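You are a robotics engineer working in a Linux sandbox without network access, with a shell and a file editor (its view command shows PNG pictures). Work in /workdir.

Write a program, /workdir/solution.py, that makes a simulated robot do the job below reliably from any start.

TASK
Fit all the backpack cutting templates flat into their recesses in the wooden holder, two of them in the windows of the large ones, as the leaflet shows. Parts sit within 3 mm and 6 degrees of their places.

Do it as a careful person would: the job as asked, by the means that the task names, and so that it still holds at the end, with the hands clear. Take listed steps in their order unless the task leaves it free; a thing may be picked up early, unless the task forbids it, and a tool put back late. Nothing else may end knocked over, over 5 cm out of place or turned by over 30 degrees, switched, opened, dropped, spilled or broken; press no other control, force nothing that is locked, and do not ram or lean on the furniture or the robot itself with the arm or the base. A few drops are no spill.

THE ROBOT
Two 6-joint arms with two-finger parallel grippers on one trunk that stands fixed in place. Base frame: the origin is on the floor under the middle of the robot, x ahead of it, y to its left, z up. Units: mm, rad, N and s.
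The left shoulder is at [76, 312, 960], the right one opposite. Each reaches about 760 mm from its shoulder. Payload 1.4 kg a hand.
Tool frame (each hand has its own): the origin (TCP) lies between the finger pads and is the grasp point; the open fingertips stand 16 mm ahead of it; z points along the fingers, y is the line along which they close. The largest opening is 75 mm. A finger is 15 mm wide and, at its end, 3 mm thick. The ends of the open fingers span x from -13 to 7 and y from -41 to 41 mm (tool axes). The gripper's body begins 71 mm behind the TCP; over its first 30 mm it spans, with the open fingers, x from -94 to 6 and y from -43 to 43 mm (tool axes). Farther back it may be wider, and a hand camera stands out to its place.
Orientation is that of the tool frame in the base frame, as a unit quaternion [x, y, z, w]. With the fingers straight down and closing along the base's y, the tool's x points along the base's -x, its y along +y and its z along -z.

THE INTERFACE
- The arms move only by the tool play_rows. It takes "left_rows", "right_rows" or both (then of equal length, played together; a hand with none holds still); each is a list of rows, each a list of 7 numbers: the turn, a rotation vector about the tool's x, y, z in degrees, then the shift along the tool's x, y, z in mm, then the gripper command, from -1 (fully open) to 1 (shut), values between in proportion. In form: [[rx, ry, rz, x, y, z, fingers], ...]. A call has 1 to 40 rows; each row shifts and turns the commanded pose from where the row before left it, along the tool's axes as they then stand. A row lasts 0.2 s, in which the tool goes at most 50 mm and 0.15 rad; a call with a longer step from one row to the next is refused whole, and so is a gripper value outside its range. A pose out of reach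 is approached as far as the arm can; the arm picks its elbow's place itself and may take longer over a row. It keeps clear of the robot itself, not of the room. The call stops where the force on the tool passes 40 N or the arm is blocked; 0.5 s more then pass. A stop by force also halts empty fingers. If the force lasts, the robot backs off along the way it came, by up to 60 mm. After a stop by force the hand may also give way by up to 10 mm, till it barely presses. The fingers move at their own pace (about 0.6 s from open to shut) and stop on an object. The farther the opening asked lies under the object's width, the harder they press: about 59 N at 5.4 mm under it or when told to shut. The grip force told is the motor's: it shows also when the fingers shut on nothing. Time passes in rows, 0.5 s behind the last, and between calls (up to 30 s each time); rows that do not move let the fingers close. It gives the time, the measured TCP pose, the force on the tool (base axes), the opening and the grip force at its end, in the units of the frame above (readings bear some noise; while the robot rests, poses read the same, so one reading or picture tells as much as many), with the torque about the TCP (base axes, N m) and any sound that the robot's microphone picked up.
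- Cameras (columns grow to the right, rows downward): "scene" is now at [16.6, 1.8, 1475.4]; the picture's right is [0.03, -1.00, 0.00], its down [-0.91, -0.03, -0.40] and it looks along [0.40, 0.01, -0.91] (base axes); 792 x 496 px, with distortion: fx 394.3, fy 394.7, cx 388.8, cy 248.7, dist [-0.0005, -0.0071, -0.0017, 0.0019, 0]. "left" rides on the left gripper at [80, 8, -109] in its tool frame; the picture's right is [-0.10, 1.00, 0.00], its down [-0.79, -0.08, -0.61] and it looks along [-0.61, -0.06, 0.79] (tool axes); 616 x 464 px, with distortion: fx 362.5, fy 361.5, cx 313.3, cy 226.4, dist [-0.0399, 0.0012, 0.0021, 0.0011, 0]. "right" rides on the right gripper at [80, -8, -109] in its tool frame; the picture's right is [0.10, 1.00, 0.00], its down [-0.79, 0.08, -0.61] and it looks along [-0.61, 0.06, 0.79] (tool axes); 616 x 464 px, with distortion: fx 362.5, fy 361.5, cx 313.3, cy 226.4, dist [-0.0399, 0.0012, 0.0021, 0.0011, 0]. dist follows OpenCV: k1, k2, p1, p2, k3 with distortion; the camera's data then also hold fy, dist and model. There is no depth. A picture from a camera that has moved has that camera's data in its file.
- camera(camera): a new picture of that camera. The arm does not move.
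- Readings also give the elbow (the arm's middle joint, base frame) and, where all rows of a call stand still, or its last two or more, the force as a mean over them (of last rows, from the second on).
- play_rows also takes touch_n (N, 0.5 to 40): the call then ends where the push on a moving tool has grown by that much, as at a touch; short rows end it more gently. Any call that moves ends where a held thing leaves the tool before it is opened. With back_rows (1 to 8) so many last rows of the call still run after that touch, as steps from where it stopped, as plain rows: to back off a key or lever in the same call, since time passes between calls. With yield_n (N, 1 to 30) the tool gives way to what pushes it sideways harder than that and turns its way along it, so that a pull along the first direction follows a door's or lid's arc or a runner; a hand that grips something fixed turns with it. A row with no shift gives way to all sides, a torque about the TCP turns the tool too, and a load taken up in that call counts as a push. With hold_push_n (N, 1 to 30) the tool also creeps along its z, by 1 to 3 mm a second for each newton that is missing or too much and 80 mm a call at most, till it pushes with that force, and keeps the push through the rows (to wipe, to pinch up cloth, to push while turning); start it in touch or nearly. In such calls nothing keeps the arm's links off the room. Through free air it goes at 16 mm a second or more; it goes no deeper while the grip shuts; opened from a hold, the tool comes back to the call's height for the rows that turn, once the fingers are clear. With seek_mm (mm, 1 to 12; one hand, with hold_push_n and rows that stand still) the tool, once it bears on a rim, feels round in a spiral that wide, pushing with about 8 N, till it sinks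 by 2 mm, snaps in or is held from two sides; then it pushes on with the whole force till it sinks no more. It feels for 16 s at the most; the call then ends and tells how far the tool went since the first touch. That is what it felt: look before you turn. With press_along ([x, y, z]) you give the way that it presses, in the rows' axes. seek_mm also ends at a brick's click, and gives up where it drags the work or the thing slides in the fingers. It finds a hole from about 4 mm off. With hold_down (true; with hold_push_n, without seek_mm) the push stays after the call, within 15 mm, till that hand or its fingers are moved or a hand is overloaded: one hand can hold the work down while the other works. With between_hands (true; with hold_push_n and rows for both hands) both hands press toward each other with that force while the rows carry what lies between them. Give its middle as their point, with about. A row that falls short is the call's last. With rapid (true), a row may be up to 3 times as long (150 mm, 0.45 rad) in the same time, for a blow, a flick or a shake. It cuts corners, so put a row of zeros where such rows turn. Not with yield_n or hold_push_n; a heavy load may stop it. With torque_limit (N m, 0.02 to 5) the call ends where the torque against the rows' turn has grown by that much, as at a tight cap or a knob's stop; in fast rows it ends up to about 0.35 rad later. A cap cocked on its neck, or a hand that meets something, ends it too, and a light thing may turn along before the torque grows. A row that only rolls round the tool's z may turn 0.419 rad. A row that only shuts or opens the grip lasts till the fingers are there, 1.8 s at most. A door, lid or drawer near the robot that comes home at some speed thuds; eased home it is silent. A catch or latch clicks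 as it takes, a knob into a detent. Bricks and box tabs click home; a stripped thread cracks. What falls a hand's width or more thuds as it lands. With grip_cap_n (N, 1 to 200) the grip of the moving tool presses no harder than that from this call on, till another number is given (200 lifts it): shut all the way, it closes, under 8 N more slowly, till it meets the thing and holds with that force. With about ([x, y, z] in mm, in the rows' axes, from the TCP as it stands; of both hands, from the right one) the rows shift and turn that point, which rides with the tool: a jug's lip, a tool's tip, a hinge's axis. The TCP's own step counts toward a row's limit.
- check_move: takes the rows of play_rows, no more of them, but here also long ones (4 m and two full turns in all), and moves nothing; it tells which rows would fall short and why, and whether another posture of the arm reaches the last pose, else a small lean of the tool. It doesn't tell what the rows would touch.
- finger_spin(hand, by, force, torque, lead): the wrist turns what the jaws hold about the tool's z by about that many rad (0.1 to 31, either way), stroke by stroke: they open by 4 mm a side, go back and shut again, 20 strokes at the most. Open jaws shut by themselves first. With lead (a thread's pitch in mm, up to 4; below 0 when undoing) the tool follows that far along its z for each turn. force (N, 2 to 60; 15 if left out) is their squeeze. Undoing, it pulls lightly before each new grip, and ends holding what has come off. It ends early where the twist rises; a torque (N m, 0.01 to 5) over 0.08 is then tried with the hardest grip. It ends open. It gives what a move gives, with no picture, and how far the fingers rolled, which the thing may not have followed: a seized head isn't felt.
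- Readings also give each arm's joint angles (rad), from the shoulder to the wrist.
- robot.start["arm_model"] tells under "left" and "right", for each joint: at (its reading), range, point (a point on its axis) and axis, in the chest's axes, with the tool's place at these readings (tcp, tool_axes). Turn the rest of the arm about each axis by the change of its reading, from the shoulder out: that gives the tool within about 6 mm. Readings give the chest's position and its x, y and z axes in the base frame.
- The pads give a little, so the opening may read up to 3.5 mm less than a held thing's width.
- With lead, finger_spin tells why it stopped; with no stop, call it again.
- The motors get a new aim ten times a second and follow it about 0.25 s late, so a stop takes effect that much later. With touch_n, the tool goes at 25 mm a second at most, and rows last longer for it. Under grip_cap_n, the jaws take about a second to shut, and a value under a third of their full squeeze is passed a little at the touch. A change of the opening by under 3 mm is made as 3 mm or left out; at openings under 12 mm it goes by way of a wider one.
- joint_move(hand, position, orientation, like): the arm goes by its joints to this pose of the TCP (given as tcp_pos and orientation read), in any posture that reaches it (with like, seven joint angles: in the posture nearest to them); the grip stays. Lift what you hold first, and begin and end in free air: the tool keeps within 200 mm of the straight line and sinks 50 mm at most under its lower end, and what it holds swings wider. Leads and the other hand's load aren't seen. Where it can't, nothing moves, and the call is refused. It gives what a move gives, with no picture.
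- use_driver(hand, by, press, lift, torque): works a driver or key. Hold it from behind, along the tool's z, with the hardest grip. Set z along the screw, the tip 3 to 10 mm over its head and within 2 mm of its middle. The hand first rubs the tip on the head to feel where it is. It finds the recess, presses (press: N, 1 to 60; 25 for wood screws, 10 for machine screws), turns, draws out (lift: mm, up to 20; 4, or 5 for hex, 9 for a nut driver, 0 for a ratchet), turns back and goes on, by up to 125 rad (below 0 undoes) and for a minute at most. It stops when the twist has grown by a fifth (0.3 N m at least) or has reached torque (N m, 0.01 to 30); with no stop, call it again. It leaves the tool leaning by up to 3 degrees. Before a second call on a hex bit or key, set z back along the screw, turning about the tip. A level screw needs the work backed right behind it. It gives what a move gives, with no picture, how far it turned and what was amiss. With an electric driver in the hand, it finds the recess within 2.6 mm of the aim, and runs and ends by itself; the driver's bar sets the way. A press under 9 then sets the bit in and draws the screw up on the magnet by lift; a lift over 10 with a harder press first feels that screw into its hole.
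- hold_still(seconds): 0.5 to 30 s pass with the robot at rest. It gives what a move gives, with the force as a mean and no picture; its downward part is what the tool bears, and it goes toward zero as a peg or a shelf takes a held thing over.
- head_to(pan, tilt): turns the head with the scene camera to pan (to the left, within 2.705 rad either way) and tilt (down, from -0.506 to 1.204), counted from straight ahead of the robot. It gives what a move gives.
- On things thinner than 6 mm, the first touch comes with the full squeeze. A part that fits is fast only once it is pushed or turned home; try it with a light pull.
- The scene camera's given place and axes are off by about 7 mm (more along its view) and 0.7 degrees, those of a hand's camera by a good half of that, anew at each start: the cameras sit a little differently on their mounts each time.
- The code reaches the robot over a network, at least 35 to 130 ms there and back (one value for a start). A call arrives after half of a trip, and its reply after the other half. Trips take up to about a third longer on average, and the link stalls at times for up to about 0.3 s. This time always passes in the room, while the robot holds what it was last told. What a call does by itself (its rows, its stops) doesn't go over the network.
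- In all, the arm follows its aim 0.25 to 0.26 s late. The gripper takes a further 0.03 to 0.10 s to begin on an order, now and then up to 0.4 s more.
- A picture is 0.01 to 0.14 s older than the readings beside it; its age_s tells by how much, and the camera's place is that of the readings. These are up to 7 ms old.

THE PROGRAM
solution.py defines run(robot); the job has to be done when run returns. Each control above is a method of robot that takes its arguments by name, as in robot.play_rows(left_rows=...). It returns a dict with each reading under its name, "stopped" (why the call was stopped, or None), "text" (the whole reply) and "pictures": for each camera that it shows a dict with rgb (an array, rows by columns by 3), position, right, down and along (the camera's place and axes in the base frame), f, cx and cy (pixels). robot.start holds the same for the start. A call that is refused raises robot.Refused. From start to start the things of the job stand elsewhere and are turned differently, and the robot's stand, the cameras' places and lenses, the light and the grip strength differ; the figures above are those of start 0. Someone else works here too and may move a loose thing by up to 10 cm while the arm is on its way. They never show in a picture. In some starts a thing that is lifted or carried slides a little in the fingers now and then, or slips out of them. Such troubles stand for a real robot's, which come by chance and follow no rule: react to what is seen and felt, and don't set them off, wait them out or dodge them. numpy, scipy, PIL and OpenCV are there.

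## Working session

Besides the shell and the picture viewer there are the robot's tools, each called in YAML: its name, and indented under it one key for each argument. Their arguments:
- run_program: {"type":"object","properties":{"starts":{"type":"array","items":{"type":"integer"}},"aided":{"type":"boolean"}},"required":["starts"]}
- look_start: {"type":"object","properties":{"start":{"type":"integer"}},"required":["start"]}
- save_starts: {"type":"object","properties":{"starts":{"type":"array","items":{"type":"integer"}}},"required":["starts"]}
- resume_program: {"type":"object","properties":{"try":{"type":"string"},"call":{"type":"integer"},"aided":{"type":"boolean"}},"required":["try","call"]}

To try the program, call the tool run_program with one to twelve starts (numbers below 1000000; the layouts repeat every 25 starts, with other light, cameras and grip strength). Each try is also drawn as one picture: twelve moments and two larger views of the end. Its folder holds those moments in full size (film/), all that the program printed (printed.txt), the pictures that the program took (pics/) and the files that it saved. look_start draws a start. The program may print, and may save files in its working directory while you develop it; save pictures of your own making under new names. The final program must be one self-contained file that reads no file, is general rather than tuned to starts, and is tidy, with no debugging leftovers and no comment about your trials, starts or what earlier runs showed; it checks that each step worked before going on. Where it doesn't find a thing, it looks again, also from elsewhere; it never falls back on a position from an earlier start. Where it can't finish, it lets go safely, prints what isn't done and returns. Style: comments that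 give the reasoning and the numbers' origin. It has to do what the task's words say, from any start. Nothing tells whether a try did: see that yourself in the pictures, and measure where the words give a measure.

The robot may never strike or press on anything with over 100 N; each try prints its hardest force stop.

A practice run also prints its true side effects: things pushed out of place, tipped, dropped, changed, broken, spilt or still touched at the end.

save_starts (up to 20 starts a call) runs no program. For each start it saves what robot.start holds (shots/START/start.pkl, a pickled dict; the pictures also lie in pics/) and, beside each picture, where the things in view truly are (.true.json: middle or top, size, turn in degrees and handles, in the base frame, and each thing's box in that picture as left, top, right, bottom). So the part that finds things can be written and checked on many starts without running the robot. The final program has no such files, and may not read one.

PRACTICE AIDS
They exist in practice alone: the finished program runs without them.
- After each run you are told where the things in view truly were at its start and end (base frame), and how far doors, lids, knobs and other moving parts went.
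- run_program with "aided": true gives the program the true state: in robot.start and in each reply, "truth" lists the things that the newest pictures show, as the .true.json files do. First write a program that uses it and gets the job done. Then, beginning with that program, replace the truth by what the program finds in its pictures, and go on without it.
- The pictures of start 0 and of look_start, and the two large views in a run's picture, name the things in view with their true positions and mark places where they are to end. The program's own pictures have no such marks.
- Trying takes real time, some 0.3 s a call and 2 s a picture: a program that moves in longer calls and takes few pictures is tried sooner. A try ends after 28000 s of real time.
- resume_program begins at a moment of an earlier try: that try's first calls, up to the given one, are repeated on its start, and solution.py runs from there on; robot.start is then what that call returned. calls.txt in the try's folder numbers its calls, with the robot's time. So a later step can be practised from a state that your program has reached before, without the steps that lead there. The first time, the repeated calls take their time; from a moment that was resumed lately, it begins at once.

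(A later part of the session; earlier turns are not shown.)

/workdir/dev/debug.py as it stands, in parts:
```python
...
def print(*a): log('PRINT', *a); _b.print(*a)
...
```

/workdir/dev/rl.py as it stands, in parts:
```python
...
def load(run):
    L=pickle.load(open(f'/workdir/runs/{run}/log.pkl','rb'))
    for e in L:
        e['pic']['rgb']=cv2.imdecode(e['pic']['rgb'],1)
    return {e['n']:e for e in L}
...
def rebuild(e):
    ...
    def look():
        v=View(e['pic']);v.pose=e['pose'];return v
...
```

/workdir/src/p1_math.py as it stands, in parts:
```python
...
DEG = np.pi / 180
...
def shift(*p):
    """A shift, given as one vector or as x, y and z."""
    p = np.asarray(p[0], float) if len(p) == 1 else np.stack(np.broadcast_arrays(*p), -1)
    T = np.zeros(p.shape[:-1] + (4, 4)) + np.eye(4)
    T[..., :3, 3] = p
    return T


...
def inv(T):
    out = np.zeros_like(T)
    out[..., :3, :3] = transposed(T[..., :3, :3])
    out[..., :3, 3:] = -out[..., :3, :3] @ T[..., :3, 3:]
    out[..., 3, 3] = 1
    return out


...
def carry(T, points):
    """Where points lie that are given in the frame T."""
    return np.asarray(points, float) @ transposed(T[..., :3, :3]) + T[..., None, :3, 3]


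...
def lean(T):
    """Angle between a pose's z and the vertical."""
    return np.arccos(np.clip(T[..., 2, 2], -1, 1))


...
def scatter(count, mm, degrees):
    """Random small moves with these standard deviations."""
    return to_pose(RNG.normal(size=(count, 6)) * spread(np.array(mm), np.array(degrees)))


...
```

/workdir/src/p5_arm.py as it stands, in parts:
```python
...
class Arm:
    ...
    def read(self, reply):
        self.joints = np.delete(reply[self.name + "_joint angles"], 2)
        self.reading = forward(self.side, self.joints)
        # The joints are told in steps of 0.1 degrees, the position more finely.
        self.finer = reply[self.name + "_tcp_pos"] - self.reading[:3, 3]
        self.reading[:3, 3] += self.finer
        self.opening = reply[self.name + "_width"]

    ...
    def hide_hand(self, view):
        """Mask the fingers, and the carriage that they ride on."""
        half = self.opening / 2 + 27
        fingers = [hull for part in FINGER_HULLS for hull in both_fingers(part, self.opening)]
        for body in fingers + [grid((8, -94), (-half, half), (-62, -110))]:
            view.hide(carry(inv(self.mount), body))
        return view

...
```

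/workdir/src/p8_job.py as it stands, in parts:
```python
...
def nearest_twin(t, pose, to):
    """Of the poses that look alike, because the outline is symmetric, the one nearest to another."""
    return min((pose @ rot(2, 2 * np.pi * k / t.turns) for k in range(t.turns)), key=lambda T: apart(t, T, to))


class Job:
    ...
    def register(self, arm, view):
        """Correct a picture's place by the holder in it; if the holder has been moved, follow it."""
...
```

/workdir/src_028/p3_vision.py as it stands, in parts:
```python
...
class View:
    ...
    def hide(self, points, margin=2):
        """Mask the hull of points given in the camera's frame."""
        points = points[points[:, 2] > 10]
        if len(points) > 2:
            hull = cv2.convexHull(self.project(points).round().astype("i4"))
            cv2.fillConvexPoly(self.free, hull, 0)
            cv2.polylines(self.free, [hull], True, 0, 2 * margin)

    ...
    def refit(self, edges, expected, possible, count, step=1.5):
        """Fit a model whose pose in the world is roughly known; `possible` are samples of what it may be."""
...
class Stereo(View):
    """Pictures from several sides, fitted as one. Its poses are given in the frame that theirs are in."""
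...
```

```bash
cd /workdir; cat dev/i2.py dev/rl.py dev/s.py dev/sab.py dev/debug.py dev/d1.py dev/lib.py
```

```text
exec(open('/workdir/dev/rl.py').read())
import re
def cases(run):
    txt=open(f'/workdir/runs/{run}/out.txt').read()
    ins=[(int(m[1]),m[2],float(m[3])) for m in re.finditer(r'p(\d+)\]\s+inspect ([a-z ]+?) [-\d].* (-?[\d.]+)\n',txt)]
    i=0
    while i<len(ins)-1:
        a,b=ins[i],ins[i+1]
        if a[1]==b[1] and b[0]==a[0]+1: yield a[1],(a[0],b[0]),(a[2],b[2]); i+=2
        else: i+=1
def judge(L,name,ns,mask=1):
    views=[]
    for n in ns:
        j,a=rebuild(L[n]); t=next(t for t in j.templates if t.name==name)
        view=a.hide_hand(a.look()); j.register(a,view)
        for o in j.templates:
            if o.seated and o is not t and mask:
                view.hide(carry(inv(view.pose)@o.pose,o.knob_points),1)
        view.pose=inv(j.holder.pose)@view.pose; views.append(view)
    st=Stereo(views); seat=nearest_twin(t,t.seat,inv(j.holder.pose)@t.pose)
    sunk, score = st.refit(t.top_edges, seat, seat @ scatter(200, [1, 1, 0.5], [0.5, 0.5, 1.5]), 12)
    free, better = st.refit(t.top_edges, seat, seat @ shift(0, 0, 3) @ scatter(200, 4, 5), 200)
    h=[carry(p,at_height(t.rim,PLATE))[:,2].max() for p in (sunk,free)]
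    marks=st.score(sunk[None],t.marks,1.5)[0][0]
    eyes=[unit(v.pose[:3,3]-seat[:3,3]) for v in views]
    q=truth_of(L[ns[-1]],name)
    return score,better,h[0],h[1],marks,np.degrees(np.arccos(eyes[0]@eyes[1])),norm((inv(seat)@sunk)[:2,3]),(q['centre'][2],q.get('tilt') or 0) if q else None
if __name__=='__main__':
  for run in sys.argv[1:]:
    L=load(run)
    for name,ns,outs in cases(run):
        r=judge(L,name,ns); print(run,name.replace(' ','_'),*ns,*outs,*np.round(r[:7],2),*(r[7] or (0,0)),flush=True)
exec(open('/workdir/dev/lib.py').read())
def load(run):
    L=pickle.load(open(f'/workdir/runs/{run}/log.pkl','rb'))
    for e in L:
        e['pic']['rgb']=cv2.imdecode(e['pic']['rgb'],1)
    return {e['n']:e for e in L}
def crop(e,box=(200,120,420,330),sc=2):
    x0,y0,x1,y1=box
    im=cv2.resize(e['pic']['rgb'][y0:y1,x0:x1],None,fx=sc,fy=sc,interpolation=cv2.INTER_CUBIC)[::-1,::-1].copy()
    cv2.putText(im,str(e['n']),(5,20),0,.7,(255,255,0),2);return im
def rebuild(e):
    j=Job.__new__(Job);j.templates=make_templates();j.holder=Holder(j.templates);j.holder.pose=e['holder'];j.board=e['board'];j.leaflet=e['leaflet']
    for t,(p,s) in zip(j.templates,e['parts']): t.pose,t.seated=p,s
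    a=Arm.__new__(Arm);a.name=e['h'];a.side=1 if a.name=='left' else -1
    for k in 'mount opening joints errors doubt finer in_hand width'.split(): setattr(a,k,e[k])
    a.held=next((t for t in j.templates if t.name==e['held']),None);j.arms=[a];j.busy=a
    def look():
        v=View(e['pic']);v.pose=e['pose'];return v
    a.look=look
    return j,a
def truth_of(e,name):
    return next((q for q in e['truth'] or [] if q['name'].startswith(name)),None)
import sys,re,glob
for d in sys.argv[1:]:
  for f in sorted(glob.glob(f'/workdir/runs/{d}*/out.txt')):
    o=f.split('/')[-2]+':'
    for l in open(f):
        m=re.match(r'\[(\d+) (\d+)s p(\d+)\]\s+(\w+)(.*)',l)
        if not m: continue
        c,t,p,k,r=m.groups();w=r.split()
        if k=='pick': n=re.match(r' (.*) (left|right) ([\d.]+) pitch (-?\d+) ([\d.]+) (\d+)',r).groups();o+=f'\n p{p} {t}s {n[0]} {n[1][0].upper()}{n[3]}'+(f' lean{n[5]}' if int(n[5])>4 else '')+(' edge' if n[4]!='12.0' else '')+':'
        elif k=='ready': o+=f' r{w[-1]}'
        elif k=='down': o+=f' D{float(w[-1]):.1f}'
        elif k=='seek': o+=' SEEK'
        elif k=='set': o+=f' set{w[-1]}'
        elif k=='inspect': o+=f' I{float(w[-1]):.1f}'
        elif k=='study': o+=' st'
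        elif k=='scan' and int(p)>27: o+=' f'
        elif k=='PRINT': o+=f' <{r.strip()[:50]}>' if r.strip()[:50] not in o[-60:] else ''
        elif k=='STOP': o+=f' STOP@{c}'
        elif k=='real': o+=f' END {t}s p{p} real {float(w[0]):.0f} cpu {float(w[2]):.0f}'
    print(o)

FACE_COST = -1.5
_SAB = set(); _rs = np.random.default_rng(5)
_insert = Job.insert
def _bad_insert(self, arm, t, turn):
    if t.name in _SAB: return _insert(self, arm, t, turn)
    _SAB.add(t.name)
    over = shift(0, 0, LIFT) @ self.holder.pose @ t.seat @ turn @ inv(arm.in_hand)
    arm.travel(self.room(), arm.joints_for(over)); arm.poise(over, 0)
    pose, seat = self.observe(arm, t, turn, False)
    rs = np.random.default_rng(int(_state['t'] * 10)); a = rs.uniform(0, 6.28); r = rs.uniform(0.8, 3.5)
    bias = np.array([r * np.cos(a), r * np.sin(a), rs.normal() * 2.5 * DEG]); log('  sabotage', bias / [1, 1, DEG])
    on_rim = seat @ shift(-bias[0], -bias[1], PLATE) @ rot(2, -bias[2])
    arm.lower(arm.tool @ arm.in_hand @ inv(pose) @ on_rim @ inv(arm.in_hand), 2 * PLATE)
    pose, seat = self.observe(arm, t, turn, True); miss = inv(seat) @ pose
    log("  down", sixd(miss), round(carry(miss, at_height(t.rim, 0))[:, 2].max(), 1))
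    return True
Job.insert = _bad_insert


# ---- development only
import builtins as _b, pickle, time, traceback
np.set_printoptions(precision=2, suppress=True, linewidth=200, legacy="1.25")
K6 = np.array([1, 1, 1, DEG, DEG, DEG])
def sixd(T): return to_six(T) / K6
_out = open('out.txt', 'w'); _t0 = time.time(); _state = dict(t=0, pics=0, calls=0); _LOG = []; _WAS = {}
def log(*a): _b.print(f"[{_state['calls']} {_state['t']:.0f}s p{_state['pics']}]", *a, file=_out, flush=True)
def print(*a): log('PRINT', *a); _b.print(*a)
def _true(t):
    q = next((q for q in _state.get('truth') or [] if q['name'].startswith(t.name)), None)
    return q and (q.get('centre'), q.get('yaw'), q.get('tilt'))
class Spy:
    def __init__(s, r): s.r = r; s.start = r.start; s.Refused = r.Refused
    def __getattr__(s, n):
        def f(**k):
            chk = None
            if n == 'play_rows':
                key = next(a for a in k if a.endswith('_rows'))
                if False: chk = s.r.check_move(**{key: k[key]})['text']
            r = getattr(s.r, n)(**k); _state['calls'] += 1; _state['t'] = r.get('time_s', _state['t']); _state['pics'] += n == 'camera'
            if n == 'camera': _state['truth'] = r.get('truth')
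            j = _state.get('job'); held = [a.held.name for a in j.arms if a.held] if j and hasattr(j, 'arms') else []
            for q in r.get('truth') or []:
                c = np.array(q.get('centre') or q.get('top'), float); old = _WAS.get(q['name']); now = (c, q.get('yaw') or 0, q.get('tilt') or 0)
                if old is not None and (np.abs(c - old[0]).max() > 1.5 or abs((now[1] - old[1] + 180) % 360 - 180) > 2 or abs(now[2] - old[2]) > 2):
                    if not any(q['name'].startswith(h) for h in held): log('  MOVED', n, q['name'], *old, '->', *now)
                    _WAS[q['name']] = now
                elif old is None: _WAS[q['name']] = now
            if 'out of reach' in r['text']: log('  REACH', [l for l in r['text'].split('\n') if 'reach' in l], 'CHECK', chk and chk[:900], 'PATH', _state.get('path'), 'NOW', [r[h + '_joint angles'] for h in ('left', 'right')])
            elif chk and ('short' in chk.split('time_s')[0] and 'no row' not in chk.lower()) and _state.setdefault('nchk', 0) < 3: _state['nchk'] += 1; log('  CHK', chk[:400])
            extra = r['text'].split('head pan')[-1].split('\n', 1)[1:]
            if r.get('stopped') or (n != 'camera' and 'sound' in r['text']): log('  STOP/SOUND', n, r.get('stopped'), r['text'][:200].split('time_s')[0], extra)
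            return r
        return f
_play = Arm.play
def _spy_play(a, path, **o):
    _state['path'] = (a.name, len(path), np.array([a.aim] + list(path))[::max(1, len(path) // 12)].round(2).tolist(), np.round(path[-1], 2)); return _play(a, path, **o)
Arm.play = _spy_play
_look = Arm.look
def _spy_look(a):
    v = _look(a); j = _state['job']
    _LOG.append(dict(n=_state['pics'], h=a.name, pic=v.picture, pose=v.pose, mount=a.mount, opening=a.opening, joints=a.joints, errors=a.errors, doubt=a.doubt, finer=a.finer, held=a.held and a.held.name, in_hand=a.in_hand, width=a.width,
                     holder=j.holder.pose, board=j.board, leaflet=j.leaflet, parts=[(t.pose, t.seated) for t in j.templates], truth=_state.get('truth')))
    return v
Arm.look = _spy_look
_init = Job.__init__
def _spy_init(j, r): _state['job'] = j; _init(j, r)
Job.__init__ = _spy_init
_run = run
def run(robot):
    try: _run(Spy(robot))
    except Exception: print(traceback.format_exc()[-1500:])
    finally:
        for e in _LOG: e['pic'] = dict(e['pic'], rgb=cv2.imencode('.png', e['pic']['rgb'])[1])
        pickle.dump(_LOG, open('log.pkl', 'wb')); log('real', time.time() - _t0, 'cpu', time.process_time())
exec(open('/workdir/dev/rl.py').read())
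import re
for run in sys.argv[1:]:
    try: L=pickle.load(open(f'/workdir/runs/{run}/log.pkl','rb'))
    except Exception: continue
    L={e['n']:e for e in L}; txt=open(f'/workdir/runs/{run}/out.txt').read()
    for m in re.finditer(r'p(\d+)\]\s+down \[(.*?)\] (-?[\d.]+)',txt):
        e=L[int(m[1])]; q=truth_of(e,e['held'])
        if q: print(run,m[1],e['held'].replace(' ','_'),e['h'],m[2],m[3],q['centre'][2],q.get('tilt') or 0)
import sys,glob,pickle,time
for f in sorted(glob.glob('/workdir/src/p[0-9]*.py')): exec(compile(open(f).read(),f,'exec'))
np.set_printoptions(precision=2,suppress=True,linewidth=170)
K6=np.array([1,1,1,DEG,DEG,DEG])
def sixd(T): return to_six(T)/K6
def draw(v,T,edges,step=1.5,sc=2,im=None,flip=True):
    if im is None: im=cv2.resize(v.rgb,None,fx=sc,fy=sc,interpolation=cv2.INTER_CUBIC)
    P=edges(inv(T[None])[:,:3,3],step)[0][0];uv=v.project(carry(T,P));d,st,w,_,_=v.measure(T[None],edges,2,step)
    for a,w_,s_,d_ in zip(uv,w[0],st[0],d[0]):
        if w_>0: cv2.circle(im,tuple(((a+.5)*sc*16-8).astype(int)),12+2*sc,(0,255,0) if s_>.5 and abs(d_)<1 else (255,0,0),-1,cv2.LINE_AA,4)
    return im
def mont(ims,cols,f,flip=False):
    H=max(i.shape[0] for i in ims);W=max(i.shape[1] for i in ims)
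    ims=[np.pad(i[::-1,::-1] if flip else i,((0,H-i.shape[0]),(0,W-i.shape[1]),(0,0))) for i in ims]
    while len(ims)%cols: ims.append(ims[0]*0)
    cv2.imwrite(f,np.vstack([np.hstack(ims[i:i+cols]) for i in range(0,len(ims),cols)])[:,:,::-1])
def read_pose(r,h):
    T=shift(r[h+'_tcp_pos']);T[:3,:3]=Rotation.from_quat(r[h+'_orientation']).as_matrix();return T
import json
def truth_list(s):
    return json.load(open(glob.glob(f'/workdir/shots/{s}/pics/*scene*.true.json')[0]))['things']
def holder_true(s):
    t=[t for t in truth_list(s) if t['name'].startswith('back panel')][0]['centre'];return shift(t[0]-32,t[1]-232,786)@rot(2,-np.pi/2)
def flat_true(t,tr_):
    c=np.r_[(t.rim.max(0)+t.rim.min(0))/2,12];return shift(tr_['centre'])@rot(2,np.radians(tr_['yaw']+90)-np.pi/2)@shift(-c)
def log(*a): pass
```

```bash
cd /workdir; grep -h "inspect" runs/029_start*/out.txt | sed 's/\[[^]]*\]//2; s/\[[^]]*\]//2' | awk '{print}' | cut -c1-170 | head -220
```

```text
[86 296s p36]   inspect front panel 2 0.73 0.73 marks 0.82   true ([508.0, -88.0, 792.0], -90.0, 0) 0.47
[107 345s p42]   inspect back panel 2 0.24 0.7 marks 0.71   true ([507.0, 5.0, 798.0], -96.0, 1) 6.18
[111 355s p44]   inspect back panel 4 0.25 0.7 marks 0.71   true ([507.0, 5.0, 798.0], -96.0, 1) 6.16
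[131 394s p50]   inspect back panel 2 0.74 0.74 marks 0.87   true ([508.0, 8.0, 792.0], -90.0, 0) 0.5
[152 441s p56]   inspect lash patch 2 0.2 0.26 marks 0.22   true ([533.0, 11.0, 795.0], 175.0, 19) 0.18
[172 481s p62]   inspect front pocket 2 0.58 0.61 marks 0.44   true ([489.0, -88.0, 792.0], -92.0, 0) 0.25
[194 528s p68]   inspect left gusset 2 0.29 0.67 marks 0.72   true ([507.0, 74.0, 795.0], -93.0, 10) 6.36
[198 539s p70]   inspect left gusset 4 0.43 0.66 marks 0.7   true ([507.0, 74.0, 795.0], -93.0, 10) 6.43
[221 585s p76]   inspect left gusset 2 0.77 0.77 marks 0.89   true ([507.0, 75.0, 792.0], -90.0, 0) 0.67
[257 668s p85]   inspect right gusset 2 0.75 0.75 marks 0.85   true ([506.0, -155.0, 792.0], -90.0, 0) 0.63
[281 718s p91]   inspect left strap 2 0.38 0.71 marks 0.71   true ([505.0, 114.0, 795.0], -94.0, 15) 8.17
[285 730s p93]   inspect left strap 4 0.38 0.74 marks 0.82   true ([505.0, 114.0, 795.0], -94.0, 15) 8.1
[307 772s p99]   inspect left strap 2 0.73 0.74 marks 0.85   true ([506.0, 114.0, 792.0], -90.0, 0) 0.72
[339 835s p108]   inspect right strap 2 0.77 0.77 marks 0.82   true ([507.0, -194.0, 792.0], -90.0, 0) 0.75
[362 885s p114]   inspect handle 2 0.25 0.53 marks 0.44   true ([423.0, -145.0, 796.0], 92.0, 20) 9.26
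[366 896s p116]   inspect handle 4 0.26 0.55 marks 0.45   true ([423.0, -145.0, 796.0], 92.0, 20) 9.57
[387 951s p122]   inspect handle 2 0.81 0.81 marks 0.89   true ([424.0, -150.0, 792.0], -90.0, 0) 0.55
[410 1008s p128]   inspect side pocket 2 0.39 0.56 marks 0.5   true ([424.0, 66.0, 795.0], -87.0, 9) 5.86
[414 1020s p130]   inspect side pocket 4 0.32 0.54 marks 0.52   true ([424.0, 66.0, 795.0], -87.0, 9) 6.05
[449 1099s p142]   inspect side pocket 2 0.61 0.62 marks 0.54   true ([425.0, 65.0, 792.0], -90.0, 0) 0.79
[469 1140s p148]   inspect bag floor 2 0.31 0.82 marks 0.86   true ([421.0, -38.0, 797.0], -86.0, 9) 10.86
[473 1153s p150]   inspect bag floor 4 0.29 0.79 marks 0.85   true ([421.0, -38.0, 797.0], -86.0, 9) 10.81
[494 1202s p156]   inspect bag floor 2 0.69 0.7 marks 0.87   true ([424.0, -40.0, 792.0], -90.0, 0) 0.58
[498 1211s p158]   inspect right strap 2 0.78 0.78 marks 0.84   true ([506.0, -194.0, 792.0], -90.0, 0) 0.69
[502 1221s p160]   inspect right gusset 2 0.75 0.75 marks 0.86   true ([507.0, -155.0, 792.0], -90.0, 0) 0.55
[506 1232s p162]   inspect handle 2 0.78 0.79 marks 0.87   true ([424.0, -150.0, 792.0], -90.0, 0) 0.66
[510 1242s p164]   inspect front pocket 2 0.59 0.59 marks 0.44   true ([489.0, -88.0, 792.0], -92.0, 0) 0.23
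[514 1252s p166]   inspect front panel 2 0.72 0.72 marks 0.86   true ([508.0, -88.0, 792.0], -90.0, 0) 0.42
[518 1263s p168]   inspect bag floor 2 0.68 0.69 marks 0.86   true ([424.0, -40.0, 792.0], -90.0, 0) 0.6
[523 1281s p170]   inspect back panel 2 0.72 0.72 marks 0.86   true ([508.0, 8.0, 792.0], -90.0, 0) 0.57
[527 1291s p172]   inspect lash patch 2 0.28 0.31 marks 0.28   true ([532.0, 10.0, 795.0], 174.0, 19) 0.68
[531 1302s p174]   inspect side pocket 2 0.68 0.68 marks 0.6   true ([425.0, 65.0, 792.0], -90.0, 0) 0.57
[535 1312s p176]   inspect left gusset 2 0.79 0.79 marks 0.86   true ([508.0, 75.0, 792.0], -90.0, 0) 0.55
[539 1322s p178]   inspect left strap 2 0.77 0.77 marks 0.86   true ([507.0, 114.0, 792.0], -89.0, 0) 0.65
[92 339s p39]   inspect front panel 2 0.7 0.77 marks 0.68   true ([458.0, 11.0, 794.0], -89.0, 4) 4.04
[96 351s p41]   inspect front panel 4 0.77 0.78 marks 0.81   true ([458.0, 11.0, 794.0], -89.0, 4) 4.86
[126 409s p50]   inspect front panel 2 0.75 0.75 marks 0.9   true ([458.0, 12.0, 792.0], -90.0, 0) 0.67
[146 453s p56]   inspect back panel 2 0.75 0.75 marks 0.92   true ([458.0, 108.0, 792.0], -89.0, 0) 0.6
[168 504s p62]   inspect lash patch 2 0.62 0.62 marks 0.49   true ([479.0, 107.0, 792.0], 90.0, 0) 0.14
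[189 543s p68]   inspect front pocket 2 0.69 0.7 marks 0.57   true ([440.0, 13.0, 792.0], -91.0, 0) 0.42
[226 623s p77]   inspect left gusset 2 0.56 0.84 marks 0.87   true ([454.0, 175.0, 795.0], -90.0, 4) 6.47
[230 635s p79]   inspect left gusset 4 0.49 0.84 marks 0.86   true ([454.0, 175.0, 795.0], -90.0, 4) 6.46
[250 671s p85]   inspect left gusset 2 0.79 0.8 marks 0.88   true ([457.0, 175.0, 792.0], -90.0, 0) 0.63
[271 712s p91]   inspect right gusset 2 0.35 0.79 marks 0.85   true ([461.0, -55.0, 796.0], -92.0, 5) 6.88
[275 722s p93]   inspect right gusset 4 0.3 0.79 marks 0.85   true ([461.0, -55.0, 796.0], -92.0, 5) 6.75
[296 769s p99]   inspect right gusset 2 0.77 0.77 marks 0.87   true ([456.0, -55.0, 792.0], -90.0, 0) 0.64
[318 815s p105]   inspect left strap 2 0.31 0.77 marks 0.84   true ([460.0, 214.0, 795.0], -86.0, 12) 8.65
[322 827s p107]   inspect left strap 4 0.35 0.75 marks 0.8   true ([460.0, 214.0, 795.0], -86.0, 12) 8.71
[343 867s p113]   inspect left strap 2 0.77 0.77 marks 0.84   true ([457.0, 214.0, 792.0], -90.0, 0) 0.64
[366 910s p119]   inspect right strap 2 0.74 0.74 marks 0.84   true ([457.0, -94.0, 792.0], -90.0, 0) 0.71
[387 950s p125]   inspect handle 2 0.77 0.78 marks 0.86   true ([374.0, -50.0, 792.0], 91.0, 0) 0.72
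[412 993s p132]   inspect side pocket 2 0.73 0.73 marks 0.67   true ([375.0, 165.0, 792.0], -90.0, 0) 0.55
[434 1039s p138]   inspect bag floor 2 0.25 0.85 marks 0.91   true ([378.0, 65.0, 798.0], -85.0, 0) 6.68
[438 1051s p140]   inspect bag floor 4 0.25 0.83 marks 0.89   true ([378.0, 65.0, 798.0], -85.0, 0) 6.64
[472 1108s p150]   inspect bag floor 2 0.86 0.86 marks 0.92   true ([375.0, 60.0, 792.0], -90.0, 0) 0.6
[477 1123s p152]   inspect right strap 2 0.75 0.75 marks 0.85   true ([456.0, -94.0, 792.0], -89.0, 0) 0.71
[481 1134s p154]   inspect right gusset 2 0.77 0.77 marks 0.86   true ([457.0, -55.0, 792.0], -90.0, 0) 0.65
[485 1144s p156]   inspect handle 2 0.77 0.78 marks 0.87   true ([374.0, -50.0, 792.0], 91.0, 0) 0.55
[490 1162s p158]   inspect front pocket 2 0.77 0.78 marks 0.69   true ([440.0, 13.0, 792.0], -91.0, 0) 0.6
[494 1171s p160]   inspect front panel 2 0.78 0.77 marks 0.89   true ([459.0, 12.0, 792.0], -90.0, 0) 0.84
[498 1182s p162]   inspect bag floor 2 0.87 0.86 marks 0.92   true ([375.0, 60.0, 792.0], -90.0, 0) 0.61
[502 1192s p164]   inspect back panel 2 0.78 0.79 marks 0.93   true ([459.0, 108.0, 792.0], -90.0, 0) 0.59
[506 1202s p166]   inspect lash patch 2 0.75 0.75 marks 0.65   true ([480.0, 107.0, 792.0], 90.0, 0) 0.32
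[510 1212s p168]   inspect side pocket 2 0.72 0.71 marks 0.66   true ([375.0, 165.0, 792.0], -90.0, 0) 0.54
[514 1222s p170]   inspect left gusset 2 0.8 0.81 marks 0.87   true ([458.0, 174.0, 792.0], -90.0, 0) 0.57
[518 1232s p172]   inspect left strap 2 0.77 0.78 marks 0.85   true ([458.0, 214.0, 792.0], -89.0, 0) 0.68
[92 365s p38]   inspect front panel 2 0.79 0.79 marks 0.87   true ([509.0, -138.0, 792.0], -91.0, 0) 0.52
[114 420s p44]   inspect back panel 2 0.32 0.74 marks 0.76   true ([505.0, -41.0, 796.0], -91.0, 5) 9.94
[118 431s p46]   inspect back panel 4 0.34 0.74 marks 0.73   true ([505.0, -41.0, 796.0], -91.0, 5) 9.91
[142 486s p53]   inspect back panel 2 0.74 0.74 marks 0.91   true ([508.0, -42.0, 792.0], -90.0, 0) 0.48
[163 530s p59]   inspect lash patch 2 0.27 0.31 marks 0.35   true ([531.0, -40.0, 795.0], -5.0, 17) -0.41
[185 570s p65]   inspect front pocket 2 0.28 0.59 marks 0.48   true ([490.0, -136.0, 795.0], -87.0, 7) 6.75
[189 582s p67]   inspect front pocket 4 0.32 0.56 marks 0.42   true ([490.0, -136.0, 795.0], -87.0, 7) 6.76
[209 622s p73]   inspect front pocket 2 0.63 0.63 marks 0.5   true ([489.0, -137.0, 792.0], -89.0, 0) 0.18
[230 667s p79]   inspect left gusset 2 0.74 0.74 marks 0.84   true ([507.0, 25.0, 792.0], -90.0, 0) 0.7
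[267 760s p88]   inspect right gusset 2 0.43 0.77 marks 0.78   true ([508.0, -204.0, 795.0], -87.0, 10) 6.19
[271 772s p90]   inspect right gusset 4 0.34 0.71 marks 0.7   true ([508.0, -204.0, 795.0], -87.0, 10) 6.4
[304 829s p100]   inspect right gusset 2 0.8 0.8 marks 0.86   true ([508.0, -205.0, 792.0], -90.0, 0) 0.44
[326 871s p106]   inspect left strap 2 0.69 0.7 marks 0.86   true ([506.0, 64.0, 792.0], -90.0, 0) 0.77
[349 921s p112]   inspect right strap 2 0.78 0.78 marks 0.82   true ([507.0, -244.0, 792.0], -90.0, 0) 0.54
[468 1350s p152]   inspect handle 2 0.5 0.74 marks 0.78   true ([424.0, -201.0, 794.0], -90.0, 4) 4.81
[472 1363s p154]   inspect handle 4 0.56 0.73 marks 0.78   true ([424.0, -201.0, 794.0], -90.0, 4) 4.68
[495 1410s p161]   inspect handle 2 0.77 0.78 marks 0.85   true ([424.0, -201.0, 792.0], -90.0, 0) 0.55
[515 1451s p167]   inspect side pocket 2 0.31 0.55 marks 0.51   true ([422.0, 14.0, 796.0], -88.0, 8) 6.88
[519 1463s p169]   inspect side pocket 4 0.26 0.55 marks 0.55   true ([422.0, 14.0, 796.0], -88.0, 8) 7.1
[542 1514s p175]   inspect side pocket 2 0.72 0.72 marks 0.67   true ([425.0, 14.0, 792.0], -90.0, 0) 0.52
[563 1555s p181]   inspect bag floor 2 0.79 0.79 marks 0.89   true ([424.0, -91.0, 792.0], -89.0, 0) 0.74
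[568 1571s p183]   inspect right strap 2 0.77 0.78 marks 0.82   true ([506.0, -244.0, 792.0], -90.0, 0) 0.56
[572 1581s p185]   inspect right gusset 2 0.79 0.79 marks 0.86   true ([508.0, -205.0, 792.0], -90.0, 0) 0.51
[576 1591s p187]   inspect handle 2 0.77 0.78 marks 0.85   true ([424.0, -201.0, 792.0], -90.0, 0) 0.61
[580 1601s p189]   inspect front pocket 2 0.63 0.63 marks 0.51   true ([489.0, -137.0, 792.0], -89.0, 0) 0.24
[584 1611s p191]   inspect front panel 2 0.75 0.75 marks 0.9   true ([508.0, -138.0, 792.0], -90.0, 0) 0.54
[588 1622s p193]   inspect bag floor 2 0.74 0.74 marks 0.88   true ([424.0, -91.0, 792.0], -89.0, 0) 0.69
[592 1632s p195]   inspect back panel 2 0.76 0.76 marks 0.89   true ([508.0, -42.0, 792.0], -90.0, 0) 0.4
[596 1642s p197]   inspect lash patch 2 0.25 0.31 marks 0.22   true ([530.0, -40.0, 795.0], -5.0, 17) -0.18
[601 1659s p199]   inspect side pocket 2 0.73 0.73 marks 0.69   true ([425.0, 14.0, 792.0], -90.0, 0) 0.6
[605 1669s p201]   inspect left gusset 2 0.82 0.82 marks 0.87   true ([508.0, 24.0, 792.0], -89.0, 0) 0.59
[609 1679s p203]   inspect left strap 2 0.81 0.81 marks 0.86   true ([507.0, 64.0, 792.0], -89.0, 0) 0.65
[84 316s p35]   inspect front panel 2 0.8 0.8 marks 0.89   true ([459.0, -138.0, 792.0], -90.0, 0) 0.56
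[105 365s p41]   inspect back panel 2 0.31 0.8 marks 0.84   true ([455.0, -43.0, 797.0], -93.0, 6) 10.81
[109 376s p43]   inspect back panel 4 0.33 0.8 marks 0.85   true ([455.0, -43.0, 797.0], -93.0, 6) 10.81
[130 425s p49]   inspect back panel 2 0.75 0.74 marks 0.91   true ([457.0, -42.0, 792.0], -90.0, 0) 0.56
[164 508s p58]   inspect lash patch 2 0.71 0.71 marks 0.6   true ([479.0, -42.0, 792.0], 178.0, 0) 0.21
[184 545s p64]   inspect front pocket 2 0.65 0.65 marks 0.54   true ([440.0, -138.0, 792.0], -88.0, 0) 0.27
[204 584s p70]   inspect left gusset 2 0.59 0.76 marks 0.84   true ([457.0, 25.0, 794.0], -90.0, 3) 4.12
[208 596s p72]   inspect left gusset 4 0.76 0.76 marks 0.82   true ([457.0, 25.0, 794.0], -90.0, 3) 3.99
[233 648s p79]   inspect left gusset 2 0.74 0.76 marks 0.89   true ([456.0, 25.0, 792.0], -90.0, 0) 0.83
[269 722s p88]   inspect right gusset 2 0.76 0.76 marks 0.85   true ([457.0, -205.0, 792.0], -90.0, 0) 0.58
[305 797s p97]   inspect left strap 2 0.53 0.77 marks 0.83   true ([456.0, 63.0, 793.0], -88.0, 17) 6.25
[309 809s p99]   inspect left strap 4 0.48 0.78 marks 0.85   true ([456.0, 63.0, 793.0], -88.0, 17) 6.34
[331 850s p105]   inspect left strap 2 0.69 0.7 marks 0.86   true ([455.0, 65.0, 792.0], -90.0, 0) 0.79
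[352 894s p111]   inspect right strap 2 0.47 0.75 marks 0.75   true ([456.0, -243.0, 793.0], -91.0, 14) 4.86
[356 906s p113]   inspect right strap 4 0.46 0.74 marks 0.78   true ([456.0, -243.0, 793.0], -91.0, 14) 5.02
[384 954s p121]   inspect right strap 2 0.77 0.77 marks 0.81   true ([457.0, -244.0, 792.0], -90.0, 0) 0.64
[404 991s p127]   inspect handle 2 0.53 0.78 marks 0.83   true ([374.0, -200.0, 794.0], -91.0, 4) 4.14
[408 1003s p129]   inspect handle 4 0.67 0.77 marks 0.83   true ([374.0, -200.0, 794.0], -91.0, 4) 4.11
[439 1060s p138]   inspect handle 2 0.55 0.79 marks 0.79   true ([374.0, -199.0, 794.0], -88.0, 4) 4.7
[443 1072s p140]   inspect handle 4 0.54 0.73 marks 0.76   true ([374.0, -199.0, 794.0], -88.0, 4) 4.95
[472 1121s p149]   inspect handle 2 0.56 0.79 marks 0.8   true ([374.0, -199.0, 794.0], -89.0, 4) 4.72
[476 1133s p151]   inspect handle 4 0.54 0.72 marks 0.74   true ([374.0, -199.0, 794.0], -89.0, 4) 4.9
[505 1183s p160]   inspect handle 2 0.45 0.75 marks 0.79   true ([375.0, -198.0, 795.0], -88.0, 6) 5.96
[509 1196s p162]   inspect handle 4 0.47 0.72 marks 0.77   true ([375.0, -198.0, 795.0], -88.0, 6) 6.27
[536 1242s p170]   inspect handle 2 0.59 0.79 marks 0.78   true ([375.0, -200.0, 794.0], -89.0, 4) 4.0
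[540 1254s p172]   inspect handle 4 0.59 0.74 marks 0.76   true ([375.0, -200.0, 794.0], -89.0, 4) 4.14
[566 1300s p180]   inspect handle 2 0.57 0.78 marks 0.79   true ([374.0, -199.0, 794.0], -89.0, 5) 4.61
[570 1312s p182]   inspect handle 4 0.52 0.71 marks 0.76   true ([374.0, -199.0, 794.0], -89.0, 5) 4.79
[604 1370s p192]   inspect handle 2 0.58 0.79 marks 0.78   true ([375.0, -200.0, 794.0], -89.0, 4) 3.98
[608 1382s p194]   inspect handle 4 0.59 0.74 marks 0.77   true ([375.0, -200.0, 794.0], -89.0, 4) 4.08
[639 1435s p203]   inspect handle 2 0.59 0.8 marks 0.8   true ([375.0, -199.0, 794.0], -88.0, 4) 4.56
[643 1447s p205]   inspect handle 4 0.53 0.72 marks 0.76   true ([375.0, -199.0, 794.0], -88.0, 4) 4.79
[674 1500s p214]   inspect handle 2 0.57 0.78 marks 0.78   true ([376.0, -199.0, 794.0], -88.0, 4) 4.56
[678 1512s p216]   inspect handle 4 0.54 0.72 marks 0.75   true ([376.0, -199.0, 794.0], -88.0, 4) 4.65
[700 1550s p222]   inspect handle 2 0.77 0.78 marks 0.85   true ([375.0, -199.0, 792.0], -90.0, 0) 0.52
[720 1590s p228]   inspect side pocket 2 0.28 0.45 marks 0.38   true ([372.0, 15.0, 796.0], -93.0, 12) 7.52
[724 1602s p230]   inspect side pocket 4 0.25 0.55 marks 0.5   true ([372.0, 15.0, 796.0], -93.0, 12) 8.67
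[747 1642s p237]   inspect side pocket 2 0.61 0.64 marks 0.57   true ([374.0, 14.0, 792.0], -90.0, 0) 0.66
[770 1693s p243]   inspect bag floor 2 0.58 0.81 marks 0.91   true ([375.0, -90.0, 794.0], -89.0, 3) 4.72
[774 1705s p245]   inspect bag floor 4 0.79 0.81 marks 0.83   true ([375.0, -90.0, 794.0], -89.0, 3) 4.12
[796 1748s p251]   inspect bag floor 2 0.69 0.7 marks 0.88   true ([374.0, -90.0, 792.0], -90.0, 0) 0.58
[800 1757s p253]   inspect right strap 2 0.77 0.78 marks 0.82   true ([457.0, -243.0, 792.0], -90.0, 0) 0.56
[804 1767s p255]   inspect right gusset 2 0.76 0.76 marks 0.85   true ([458.0, -204.0, 792.0], -89.0, 0) 0.51
[808 1777s p257]   inspect handle 2 0.79 0.8 marks 0.86   true ([375.0, -199.0, 792.0], -90.0, 0) 0.65
[812 1787s p259]   inspect front pocket 2 0.66 0.67 marks 0.58   true ([441.0, -137.0, 792.0], -88.0, 0) 0.22
[816 1797s p261]   inspect front panel 2 0.78 0.78 marks 0.9   true ([459.0, -137.0, 792.0], -89.0, 0) 0.62
[820 1808s p263]   inspect bag floor 2 0.7 0.7 marks 0.88   true ([374.0, -90.0, 792.0], -90.0, 0) 0.66
[824 1818s p265]   inspect back panel 2 0.74 0.75 marks 0.91   true ([458.0, -42.0, 792.0], -90.0, 0) 0.53
[828 1828s p267]   inspect lash patch 2 0.71 0.71 marks 0.61   true ([479.0, -42.0, 792.0], 179.0, 0) 0.18
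[833 1845s p269]   inspect side pocket 2 0.76 0.76 marks 0.7   true ([375.0, 15.0, 792.0], -90.0, 0) 0.58
[837 1855s p271]   inspect left gusset 2 0.84 0.84 marks 0.88   true ([457.0, 25.0, 792.0], -89.0, 0) 0.58
[841 1865s p273]   inspect left strap 2 0.83 0.83 marks 0.88   true ([457.0, 64.0, 792.0], -89.0, 0) 0.78
[90 314s p38]   inspect front panel 2 0.35 0.81 marks 0.85   true ([509.0, -42.0, 797.0], -86.0, 4) 9.78
[94 325s p40]   inspect front panel 4 0.39 0.8 marks 0.85   true ([509.0, -42.0, 797.0], -86.0, 4) 9.76
[116 364s p46]   inspect front panel 2 0.75 0.77 marks 0.89   true ([508.0, -38.0, 792.0], -90.0, 0) 0.59
[138 412s p52]   inspect back panel 2 0.3 0.81 marks 0.88   true ([504.0, 57.0, 796.0], -87.0, 4) 8.03
[142 424s p54]   inspect back panel 4 0.33 0.82 marks 0.89   true ([504.0, 57.0, 796.0], -87.0, 4) 8.02
[163 464s p60]   inspect back panel 2 0.76 0.76 marks 0.92   true ([507.0, 58.0, 792.0], -90.0, 0) 0.74
[185 510s p66]   inspect lash patch 2 0.28 0.6 marks 0.51   true ([528.0, 58.0, 794.0], 89.0, 12) 5.41
[189 519s p68]   inspect lash patch 4 0.27 0.61 marks 0.5   true ([528.0, 58.0, 794.0], 89.0, 12) 5.48
[211 563s p74]   inspect lash patch 2 0.75 0.75 marks 0.65   true ([528.0, 57.0, 792.0], 91.0, 0) 0.26
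[232 607s p80]   inspect front pocket 2 0.36 0.68 marks 0.62   true ([486.0, -38.0, 795.0], -90.0, 10) 6.85
[236 619s p82]   inspect front pocket 4 0.32 0.68 marks 0.6   true ([486.0, -38.0, 795.0], -90.0, 10) 6.87
[258 663s p88]   inspect front pocket 2 0.71 0.71 marks 0.59   true ([489.0, -38.0, 792.0], -90.0, 0) 0.45
[294 743s p97]   inspect left gusset 2 0.78 0.78 marks 0.89   true ([507.0, 125.0, 792.0], -90.0, 0) 0.61
[320 798s p105]   inspect right gusset 2 0.71 0.72 marks 0.83   true ([506.0, -105.0, 792.0], -89.0, 0) 0.54
[340 837s p111]   inspect left strap 2 0.48 0.8 marks 0.86   true ([503.0, 164.0, 795.0], -90.0, 5) 7.12
[344 849s p113]   inspect left strap 4 0.49 0.8 marks 0.86   true ([503.0, 164.0, 795.0], -90.0, 5) 7.11
[371 897s p121]   inspect left strap 2 0.73 0.74 marks 0.87   true ([506.0, 164.0, 792.0], -90.0, 0) 0.76
[392 942s p127]   inspect right strap 2 0.33 0.73 marks 0.78   true ([503.0, -147.0, 797.0], -86.0, 17) 9.32
[396 954s p129]   inspect right strap 4 0.31 0.72 marks 0.82   true ([503.0, -147.0, 797.0], -86.0, 17) 9.82
[433 1018s p140]   inspect right strap 2 0.74 0.74 marks 0.85   true ([506.0, -144.0, 792.0], -89.0, 0) 0.64
[481 1149s p153]   inspect handle 2 0.41 0.68 marks 0.83   true ([424.0, -101.0, 796.0], 87.0, 14) 8.41
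[485 1162s p155]   inspect handle 4 0.37 0.71 marks 0.85   true ([424.0, -101.0, 796.0], 87.0, 14) 8.64
[507 1207s p161]   inspect handle 2 0.73 0.76 marks 0.87   true ([424.0, -101.0, 792.0], -90.0, 0) 0.69
[531 1263s p167]   inspect side pocket 2 0.66 0.66 marks 0.65   true ([424.0, 114.0, 792.0], -89.0, 0) 0.79
[551 1306s p173]   inspect bag floor 2 0.79 0.79 marks 0.9   true ([425.0, 10.0, 792.0], -90.0, 0) 0.64
[556 1323s p175]   inspect right strap 2 0.75 0.75 marks 0.86   true ([506.0, -144.0, 792.0], -89.0, 0) 0.74
[560 1333s p177]   inspect right gusset 2 0.75 0.76 marks 0.87   true ([507.0, -105.0, 792.0], -89.0, 0) 0.6
[564 1344s p179]   inspect handle 2 0.72 0.75 marks 0.86   true ([424.0, -101.0, 792.0], -90.0, 0) 0.7
[568 1354s p181]   inspect front pocket 2 0.69 0.69 marks 0.56   true ([489.0, -38.0, 792.0], -90.0, 0) 0.49
[572 1364s p183]   inspect front panel 2 0.75 0.77 marks 0.91   true ([508.0, -39.0, 792.0], -90.0, 0) 0.73
[577 1383s p185]   inspect bag floor 2 0.79 0.79 marks 0.91   true ([425.0, 10.0, 792.0], -90.0, 0) 0.65
[581 1393s p187]   inspect back panel 2 0.79 0.79 marks 0.92   true ([508.0, 58.0, 792.0], -90.0, 0) 0.78
[585 1404s p189]   inspect lash patch 2 0.73 0.74 marks 0.64   true ([528.0, 57.0, 792.0], 91.0, 0) 0.34
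[589 1414s p191]   inspect side pocket 2 0.72 0.73 marks 0.67   true ([425.0, 114.0, 792.0], -90.0, 0) 0.58
[593 1424s p193]   inspect left gusset 2 0.82 0.82 marks 0.9   true ([508.0, 124.0, 792.0], -90.0, 0) 0.68
[597 1434s p195]   inspect left strap 2 0.79 0.79 marks 0.86   true ([507.0, 164.0, 792.0], -89.0, 0) 0.73
[89 321s p36]   inspect front panel 2 0.77 0.77 marks 0.91   true ([458.0, -188.0, 792.0], -90.0, 0) 0.58
[111 372s p42]   inspect back panel 2 0.3 0.73 marks 0.75   true ([455.0, -92.0, 797.0], -93.0, 4) 9.19
[115 382s p44]   inspect back panel 4 0.31 0.72 marks 0.74   true ([455.0, -92.0, 797.0], -93.0, 4) 9.14
[136 430s p50]   inspect back panel 2 0.74 0.75 marks 0.92   true ([458.0, -93.0, 792.0], -90.0, 0) 0.8
[157 473s p56]   inspect lash patch 2 0.75 0.76 marks 0.65   true ([478.0, -93.0, 792.0], -89.0, 0) 0.2
[177 509s p62]   inspect front pocket 2 0.75 0.75 marks 0.68   true ([439.0, -188.0, 792.0], -88.0, 0) 0.36
[197 549s p68]   inspect left gusset 2 0.73 0.75 marks 0.86   true ([457.0, -25.0, 792.0], -91.0, 0) 0.89
[234 630s p77]   inspect right gusset 2 0.76 0.77 marks 0.85   true ([456.0, -255.0, 792.0], -90.0, 0) 0.66
[270 707s p86]   inspect left strap 2 0.34 0.58 marks 0.56   true ([456.0, 13.0, 794.0], -86.0, 23) 7.96
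[274 719s p88]   inspect left strap 4 0.37 0.77 marks 0.82   true ([456.0, 13.0, 794.0], -86.0, 23) 8.15
[312 789s p99]   inspect left strap 2 0.38 0.74 marks 0.77   true ([455.0, 15.0, 796.0], -90.0, 16) 7.77
[316 800s p101]   inspect left strap 4 0.47 0.76 marks 0.79   true ([455.0, 15.0, 796.0], -90.0, 16) 7.7
[343 853s p109]   inspect left strap 2 0.8 0.81 marks 0.85   true ([456.0, 14.0, 792.0], -90.0, 0) 0.62
[366 901s p115]   inspect right strap 2 0.27 0.78 marks 0.8   true ([454.0, -294.0, 795.0], -90.0, 21) 9.51
[370 912s p117]   inspect right strap 4 0.25 0.77 marks 0.83   true ([454.0, -294.0, 795.0], -90.0, 21) 9.75
[395 956s p124]   inspect right strap 2 0.74 0.74 marks 0.83   true ([456.0, -294.0, 792.0], -91.0, 0) 0.79
[417 995s p130]   inspect handle 2 0.37 0.73 marks 0.84   true ([374.0, -255.0, 796.0], 86.0, 13) 8.36
[421 1007s p132]   inspect handle 4 0.36 0.71 marks 0.85   true ([374.0, -255.0, 796.0], 86.0, 13) 8.75
[449 1068s p140]   inspect handle 2 0.74 0.77 marks 0.88   true ([374.0, -251.0, 792.0], -90.0, 0) 0.58
[471 1111s p146]   inspect side pocket 2 0.43 0.59 marks 0.55   true ([374.0, -35.0, 795.0], -90.0, 9) 5.51
[475 1123s p148]   inspect side pocket 4 0.36 0.65 marks 0.66   true ([374.0, -35.0, 795.0], -90.0, 9) 5.79
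[500 1167s p155]   inspect side pocket 2 0.67 0.68 marks 0.68   true ([375.0, -36.0, 792.0], -91.0, 0) 0.57
[521 1216s p161]   inspect bag floor 2 0.8 0.8 marks 0.89   true ([374.0, -141.0, 792.0], -90.0, 0) 0.73
[526 1232s p163]   inspect right strap 2 0.77 0.77 marks 0.85   true ([456.0, -294.0, 792.0], -90.0, 0) 0.78
[530 1242s p165]   inspect right gusset 2 0.77 0.77 marks 0.87   true ([456.0, -255.0, 792.0], -90.0, 0) 0.68
[534 1253s p167]   inspect handle 2 0.73 0.77 marks 0.88   true ([374.0, -251.0, 792.0], -90.0, 0) 0.54
[538 1263s p169]   inspect front pocket 2 0.73 0.73 marks 0.66   true ([439.0, -188.0, 792.0], -88.0, 0) 0.37
[542 1273s p171]   inspect front panel 2 0.76 0.76 marks 0.91   true ([458.0, -188.0, 792.0], -89.0, 0) 0.68
[546 1284s p173]   inspect bag floor 2 0.76 0.77 marks 0.89   true ([374.0, -141.0, 792.0], -90.0, 0) 0.86
[550 1294s p175]   inspect back panel 2 0.77 0.78 marks 0.9   true ([458.0, -93.0, 792.0], -90.0, 0) 0.83
[554 1304s p177]   inspect lash patch 2 0.73 0.73 marks 0.61   true ([479.0, -93.0, 792.0], -89.0, 0) 0.2
[558 1314s p179]   inspect side pocket 2 0.67 0.66 marks 0.67   true ([375.0, -36.0, 792.0], -90.0, 0) 0.6
[562 1324s p181]   inspect left gusset 2 0.79 0.81 marks 0.87   true ([457.0, -26.0, 792.0], -90.0, 0) 0.86
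[567 1342s p183]   inspect left strap 2 0.81 0.81 marks 0.86   true ([457.0, 14.0, 792.0], -89.0, 0) 0.79
```

```bash
cd /workdir; export OMP_NUM_THREADS=1 OPENBLAS_NUM_THREADS=1; cat > dev/i3.py <<'E'
exec(open('/workdir/dev/rl.py').read())
def stereo(L,name,ns):
    views=[]
    for n in ns:
        j,a=rebuild(L[n]); t=next(t for t in j.templates if t.name==name)
        view=a.hide_hand(a.look()); j.register(a,view)
        for o in j.templates:
            if o.seated and o is not t:
                view.hide(carry(inv(view.pose)@o.pose,o.knob_points),1)
        view.pose=inv(j.holder.pose)@view.pose; views.append(view)
    return Stereo(views),t,nearest_twin(t,t.seat,inv(j.holder.pose)@t.pose)
if __name__=='__main__':
  for run,cs in (('029_start58',[(55,56),(171,172)]),('029_start50',[(58,59),(196,197)])):
    L=load(run)
    for ns in cs:
        st,t,seat=stereo(L,'lash patch',ns)
        for nm,n,mm,dg in (('old',200,4,5),('w',400,4,[10,10,5]),('w2',400,3,[10,10,5]),('w3',400,[3,3,2],[12,12,5]),('w4',800,[3,3,2],[12,12,5])):
            o=[]
            t0=time.time()
            for k in range(4):
                free,b=st.refit(t.top_edges,seat,seat@shift(0,0,3)@scatter(n,mm,dg),n)
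                o.append((round(b,2),round(lean(free)/DEG)))
            print(run,ns,nm,o,round((time.time()-t0)/4,2),flush=True)
E
python dev/i3.py
```

```text
Traceback (most recent call last):
  File "/workdir/dev/i3.py", line 16, in <module>
    st,t,seat=stereo(L,'lash patch',ns)
              ~~~~~~^^^^^^^^^^^^^^^^^^^
  File "/workdir/dev/i3.py", line 6, in stereo
    view=a.hide_hand(a.look()); j.register(a,view)
                                ~~~~~~~~~~^^^^^^^^
  File "/workdir/src/p8_job.py", line 123, in register
    self.overview()
    ~~~~~~~~~~~~~^^
  File "/workdir/src/p8_job.py", line 62, in overview
    self.hover(self.loaded, self.board[:3, 3] + [0, 330 * self.loaded.side, 0], distance=100)
    ~~~~~~~~~~^^^^^^^^^^^^^^^^^^^^^^^^^^^^^^^^^^^^^^^^^^^^^^^^^^^^^^^^^^^^^^^^^^^^^^^^^^^^^^^
  File "/workdir/src/p8_job.py", line 168, in hover
    arm.travel(room, arm.joints_for(tools[cost.argmin()]))
    ~~~~~~~~~~^^^^^^^^^^^^^^^^^^^^^^^^^^^^^^^^^^^^^^^^^^^^
  File "/workdir/src/p5_arm.py", line 192, in travel
    if not self.in_step:
           ^^^^^^^^^^^^
AttributeError: 'Arm' object has no attribute 'in_step'
```

```bash
cd /workdir; export OMP_NUM_THREADS=1 OPENBLAS_NUM_THREADS=1; sed -i "s/('029_start58',\[(55/('029_start50',[(55/; s/('029_start50',\[(58/('029_start58',[(58/" dev/i3.py; python dev/i3.py
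```

```text
029_start50 (55, 56) old [(np.float64(0.25), 1), (np.float64(0.26), 1), (np.float64(0.25), 1), (np.float64(0.26), 1)] 0.4
029_start50 (55, 56) w [(np.float64(0.48), 19), (np.float64(0.48), 19), (np.float64(0.48), 19), (np.float64(0.48), 19)] 0.66
029_start50 (55, 56) w2 [(np.float64(0.48), 19), (np.float64(0.28), 18), (np.float64(0.48), 19), (np.float64(0.48), 19)] 0.58
029_start50 (55, 56) w3 [(np.float64(0.27), 18), (np.float64(0.49), 19), (np.float64(0.27), 18), (np.float64(0.28), 18)] 0.55
029_start50 (55, 56) w4 [(np.float64(0.49), 19), (np.float64(0.49), 19), (np.float64(0.49), 19), (np.float64(0.48), 19)] 1.06
029_start50 (171, 172) old [(np.float64(0.31), 2), (np.float64(0.31), 2), (np.float64(0.31), 2), (np.float64(0.31), 1)] 0.39
029_start50 (171, 172) w [(np.float64(0.56), 18), (np.float64(0.55), 18), (np.float64(0.55), 18), (np.float64(0.55), 18)] 0.59
029_start50 (171, 172) w2 [(np.float64(0.55), 18), (np.float64(0.55), 18), (np.float64(0.55), 18), (np.float64(0.55), 18)] 0.54
029_start50 (171, 172) w3 [(np.float64(0.55), 18), (np.float64(0.55), 18), (np.float64(0.55), 18), (np.float64(0.55), 18)] 0.58
029_start50 (171, 172) w4 [(np.float64(0.55), 18), (np.float64(0.55), 18), (np.float64(0.55), 18), (np.float64(0.55), 18)] 1.06
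029_start58 (58, 59) old [(np.float64(0.31), 1), (np.float64(0.31), 1), (np.float64(0.31), 1), (np.float64(0.31), 1)] 0.32
029_start58 (58, 59) w [(np.float64(0.57), 18), (np.float64(0.57), 18), (np.float64(0.57), 18), (np.float64(0.57), 18)] 0.62
029_start58 (58, 59) w2 [(np.float64(0.57), 18), (np.float64(0.57), 18), (np.float64(0.57), 18), (np.float64(0.57), 18)] 0.55
029_start58 (58, 59) w3 [(np.float64(0.57), 18), (np.float64(0.57), 18), (np.float64(0.57), 18), (np.float64(0.57), 18)] 0.71
029_start58 (58, 59) w4 [(np.float64(0.57), 18), (np.float64(0.57), 18), (np.float64(0.57), 18), (np.float64(0.57), 18)] 1.08
029_start58 (196, 197) old [(np.float64(0.31), 3), (np.float64(0.31), 3), (np.float64(0.31), 3), (np.float64(0.31), 3)] 0.35
029_start58 (196, 197) w [(np.float64(0.58), 17), (np.float64(0.58), 17), (np.float64(0.58), 17), (np.float64(0.58), 17)] 0.54
029_start58 (196, 197) w2 [(np.float64(0.58), 17), (np.float64(0.58), 17), (np.float64(0.58), 17), (np.float64(0.58), 17)] 0.56
029_start58 (196, 197) w3 [(np.float64(0.58), 17), (np.float64(0.58), 17), (np.float64(0.58), 17), (np.float64(0.58), 17)] 0.6
029_start58 (196, 197) w4 [(np.float64(0.58), 17), (np.float64(0.58), 17), (np.float64(0.58), 17), (np.float64(0.58), 17)] 0.95
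```

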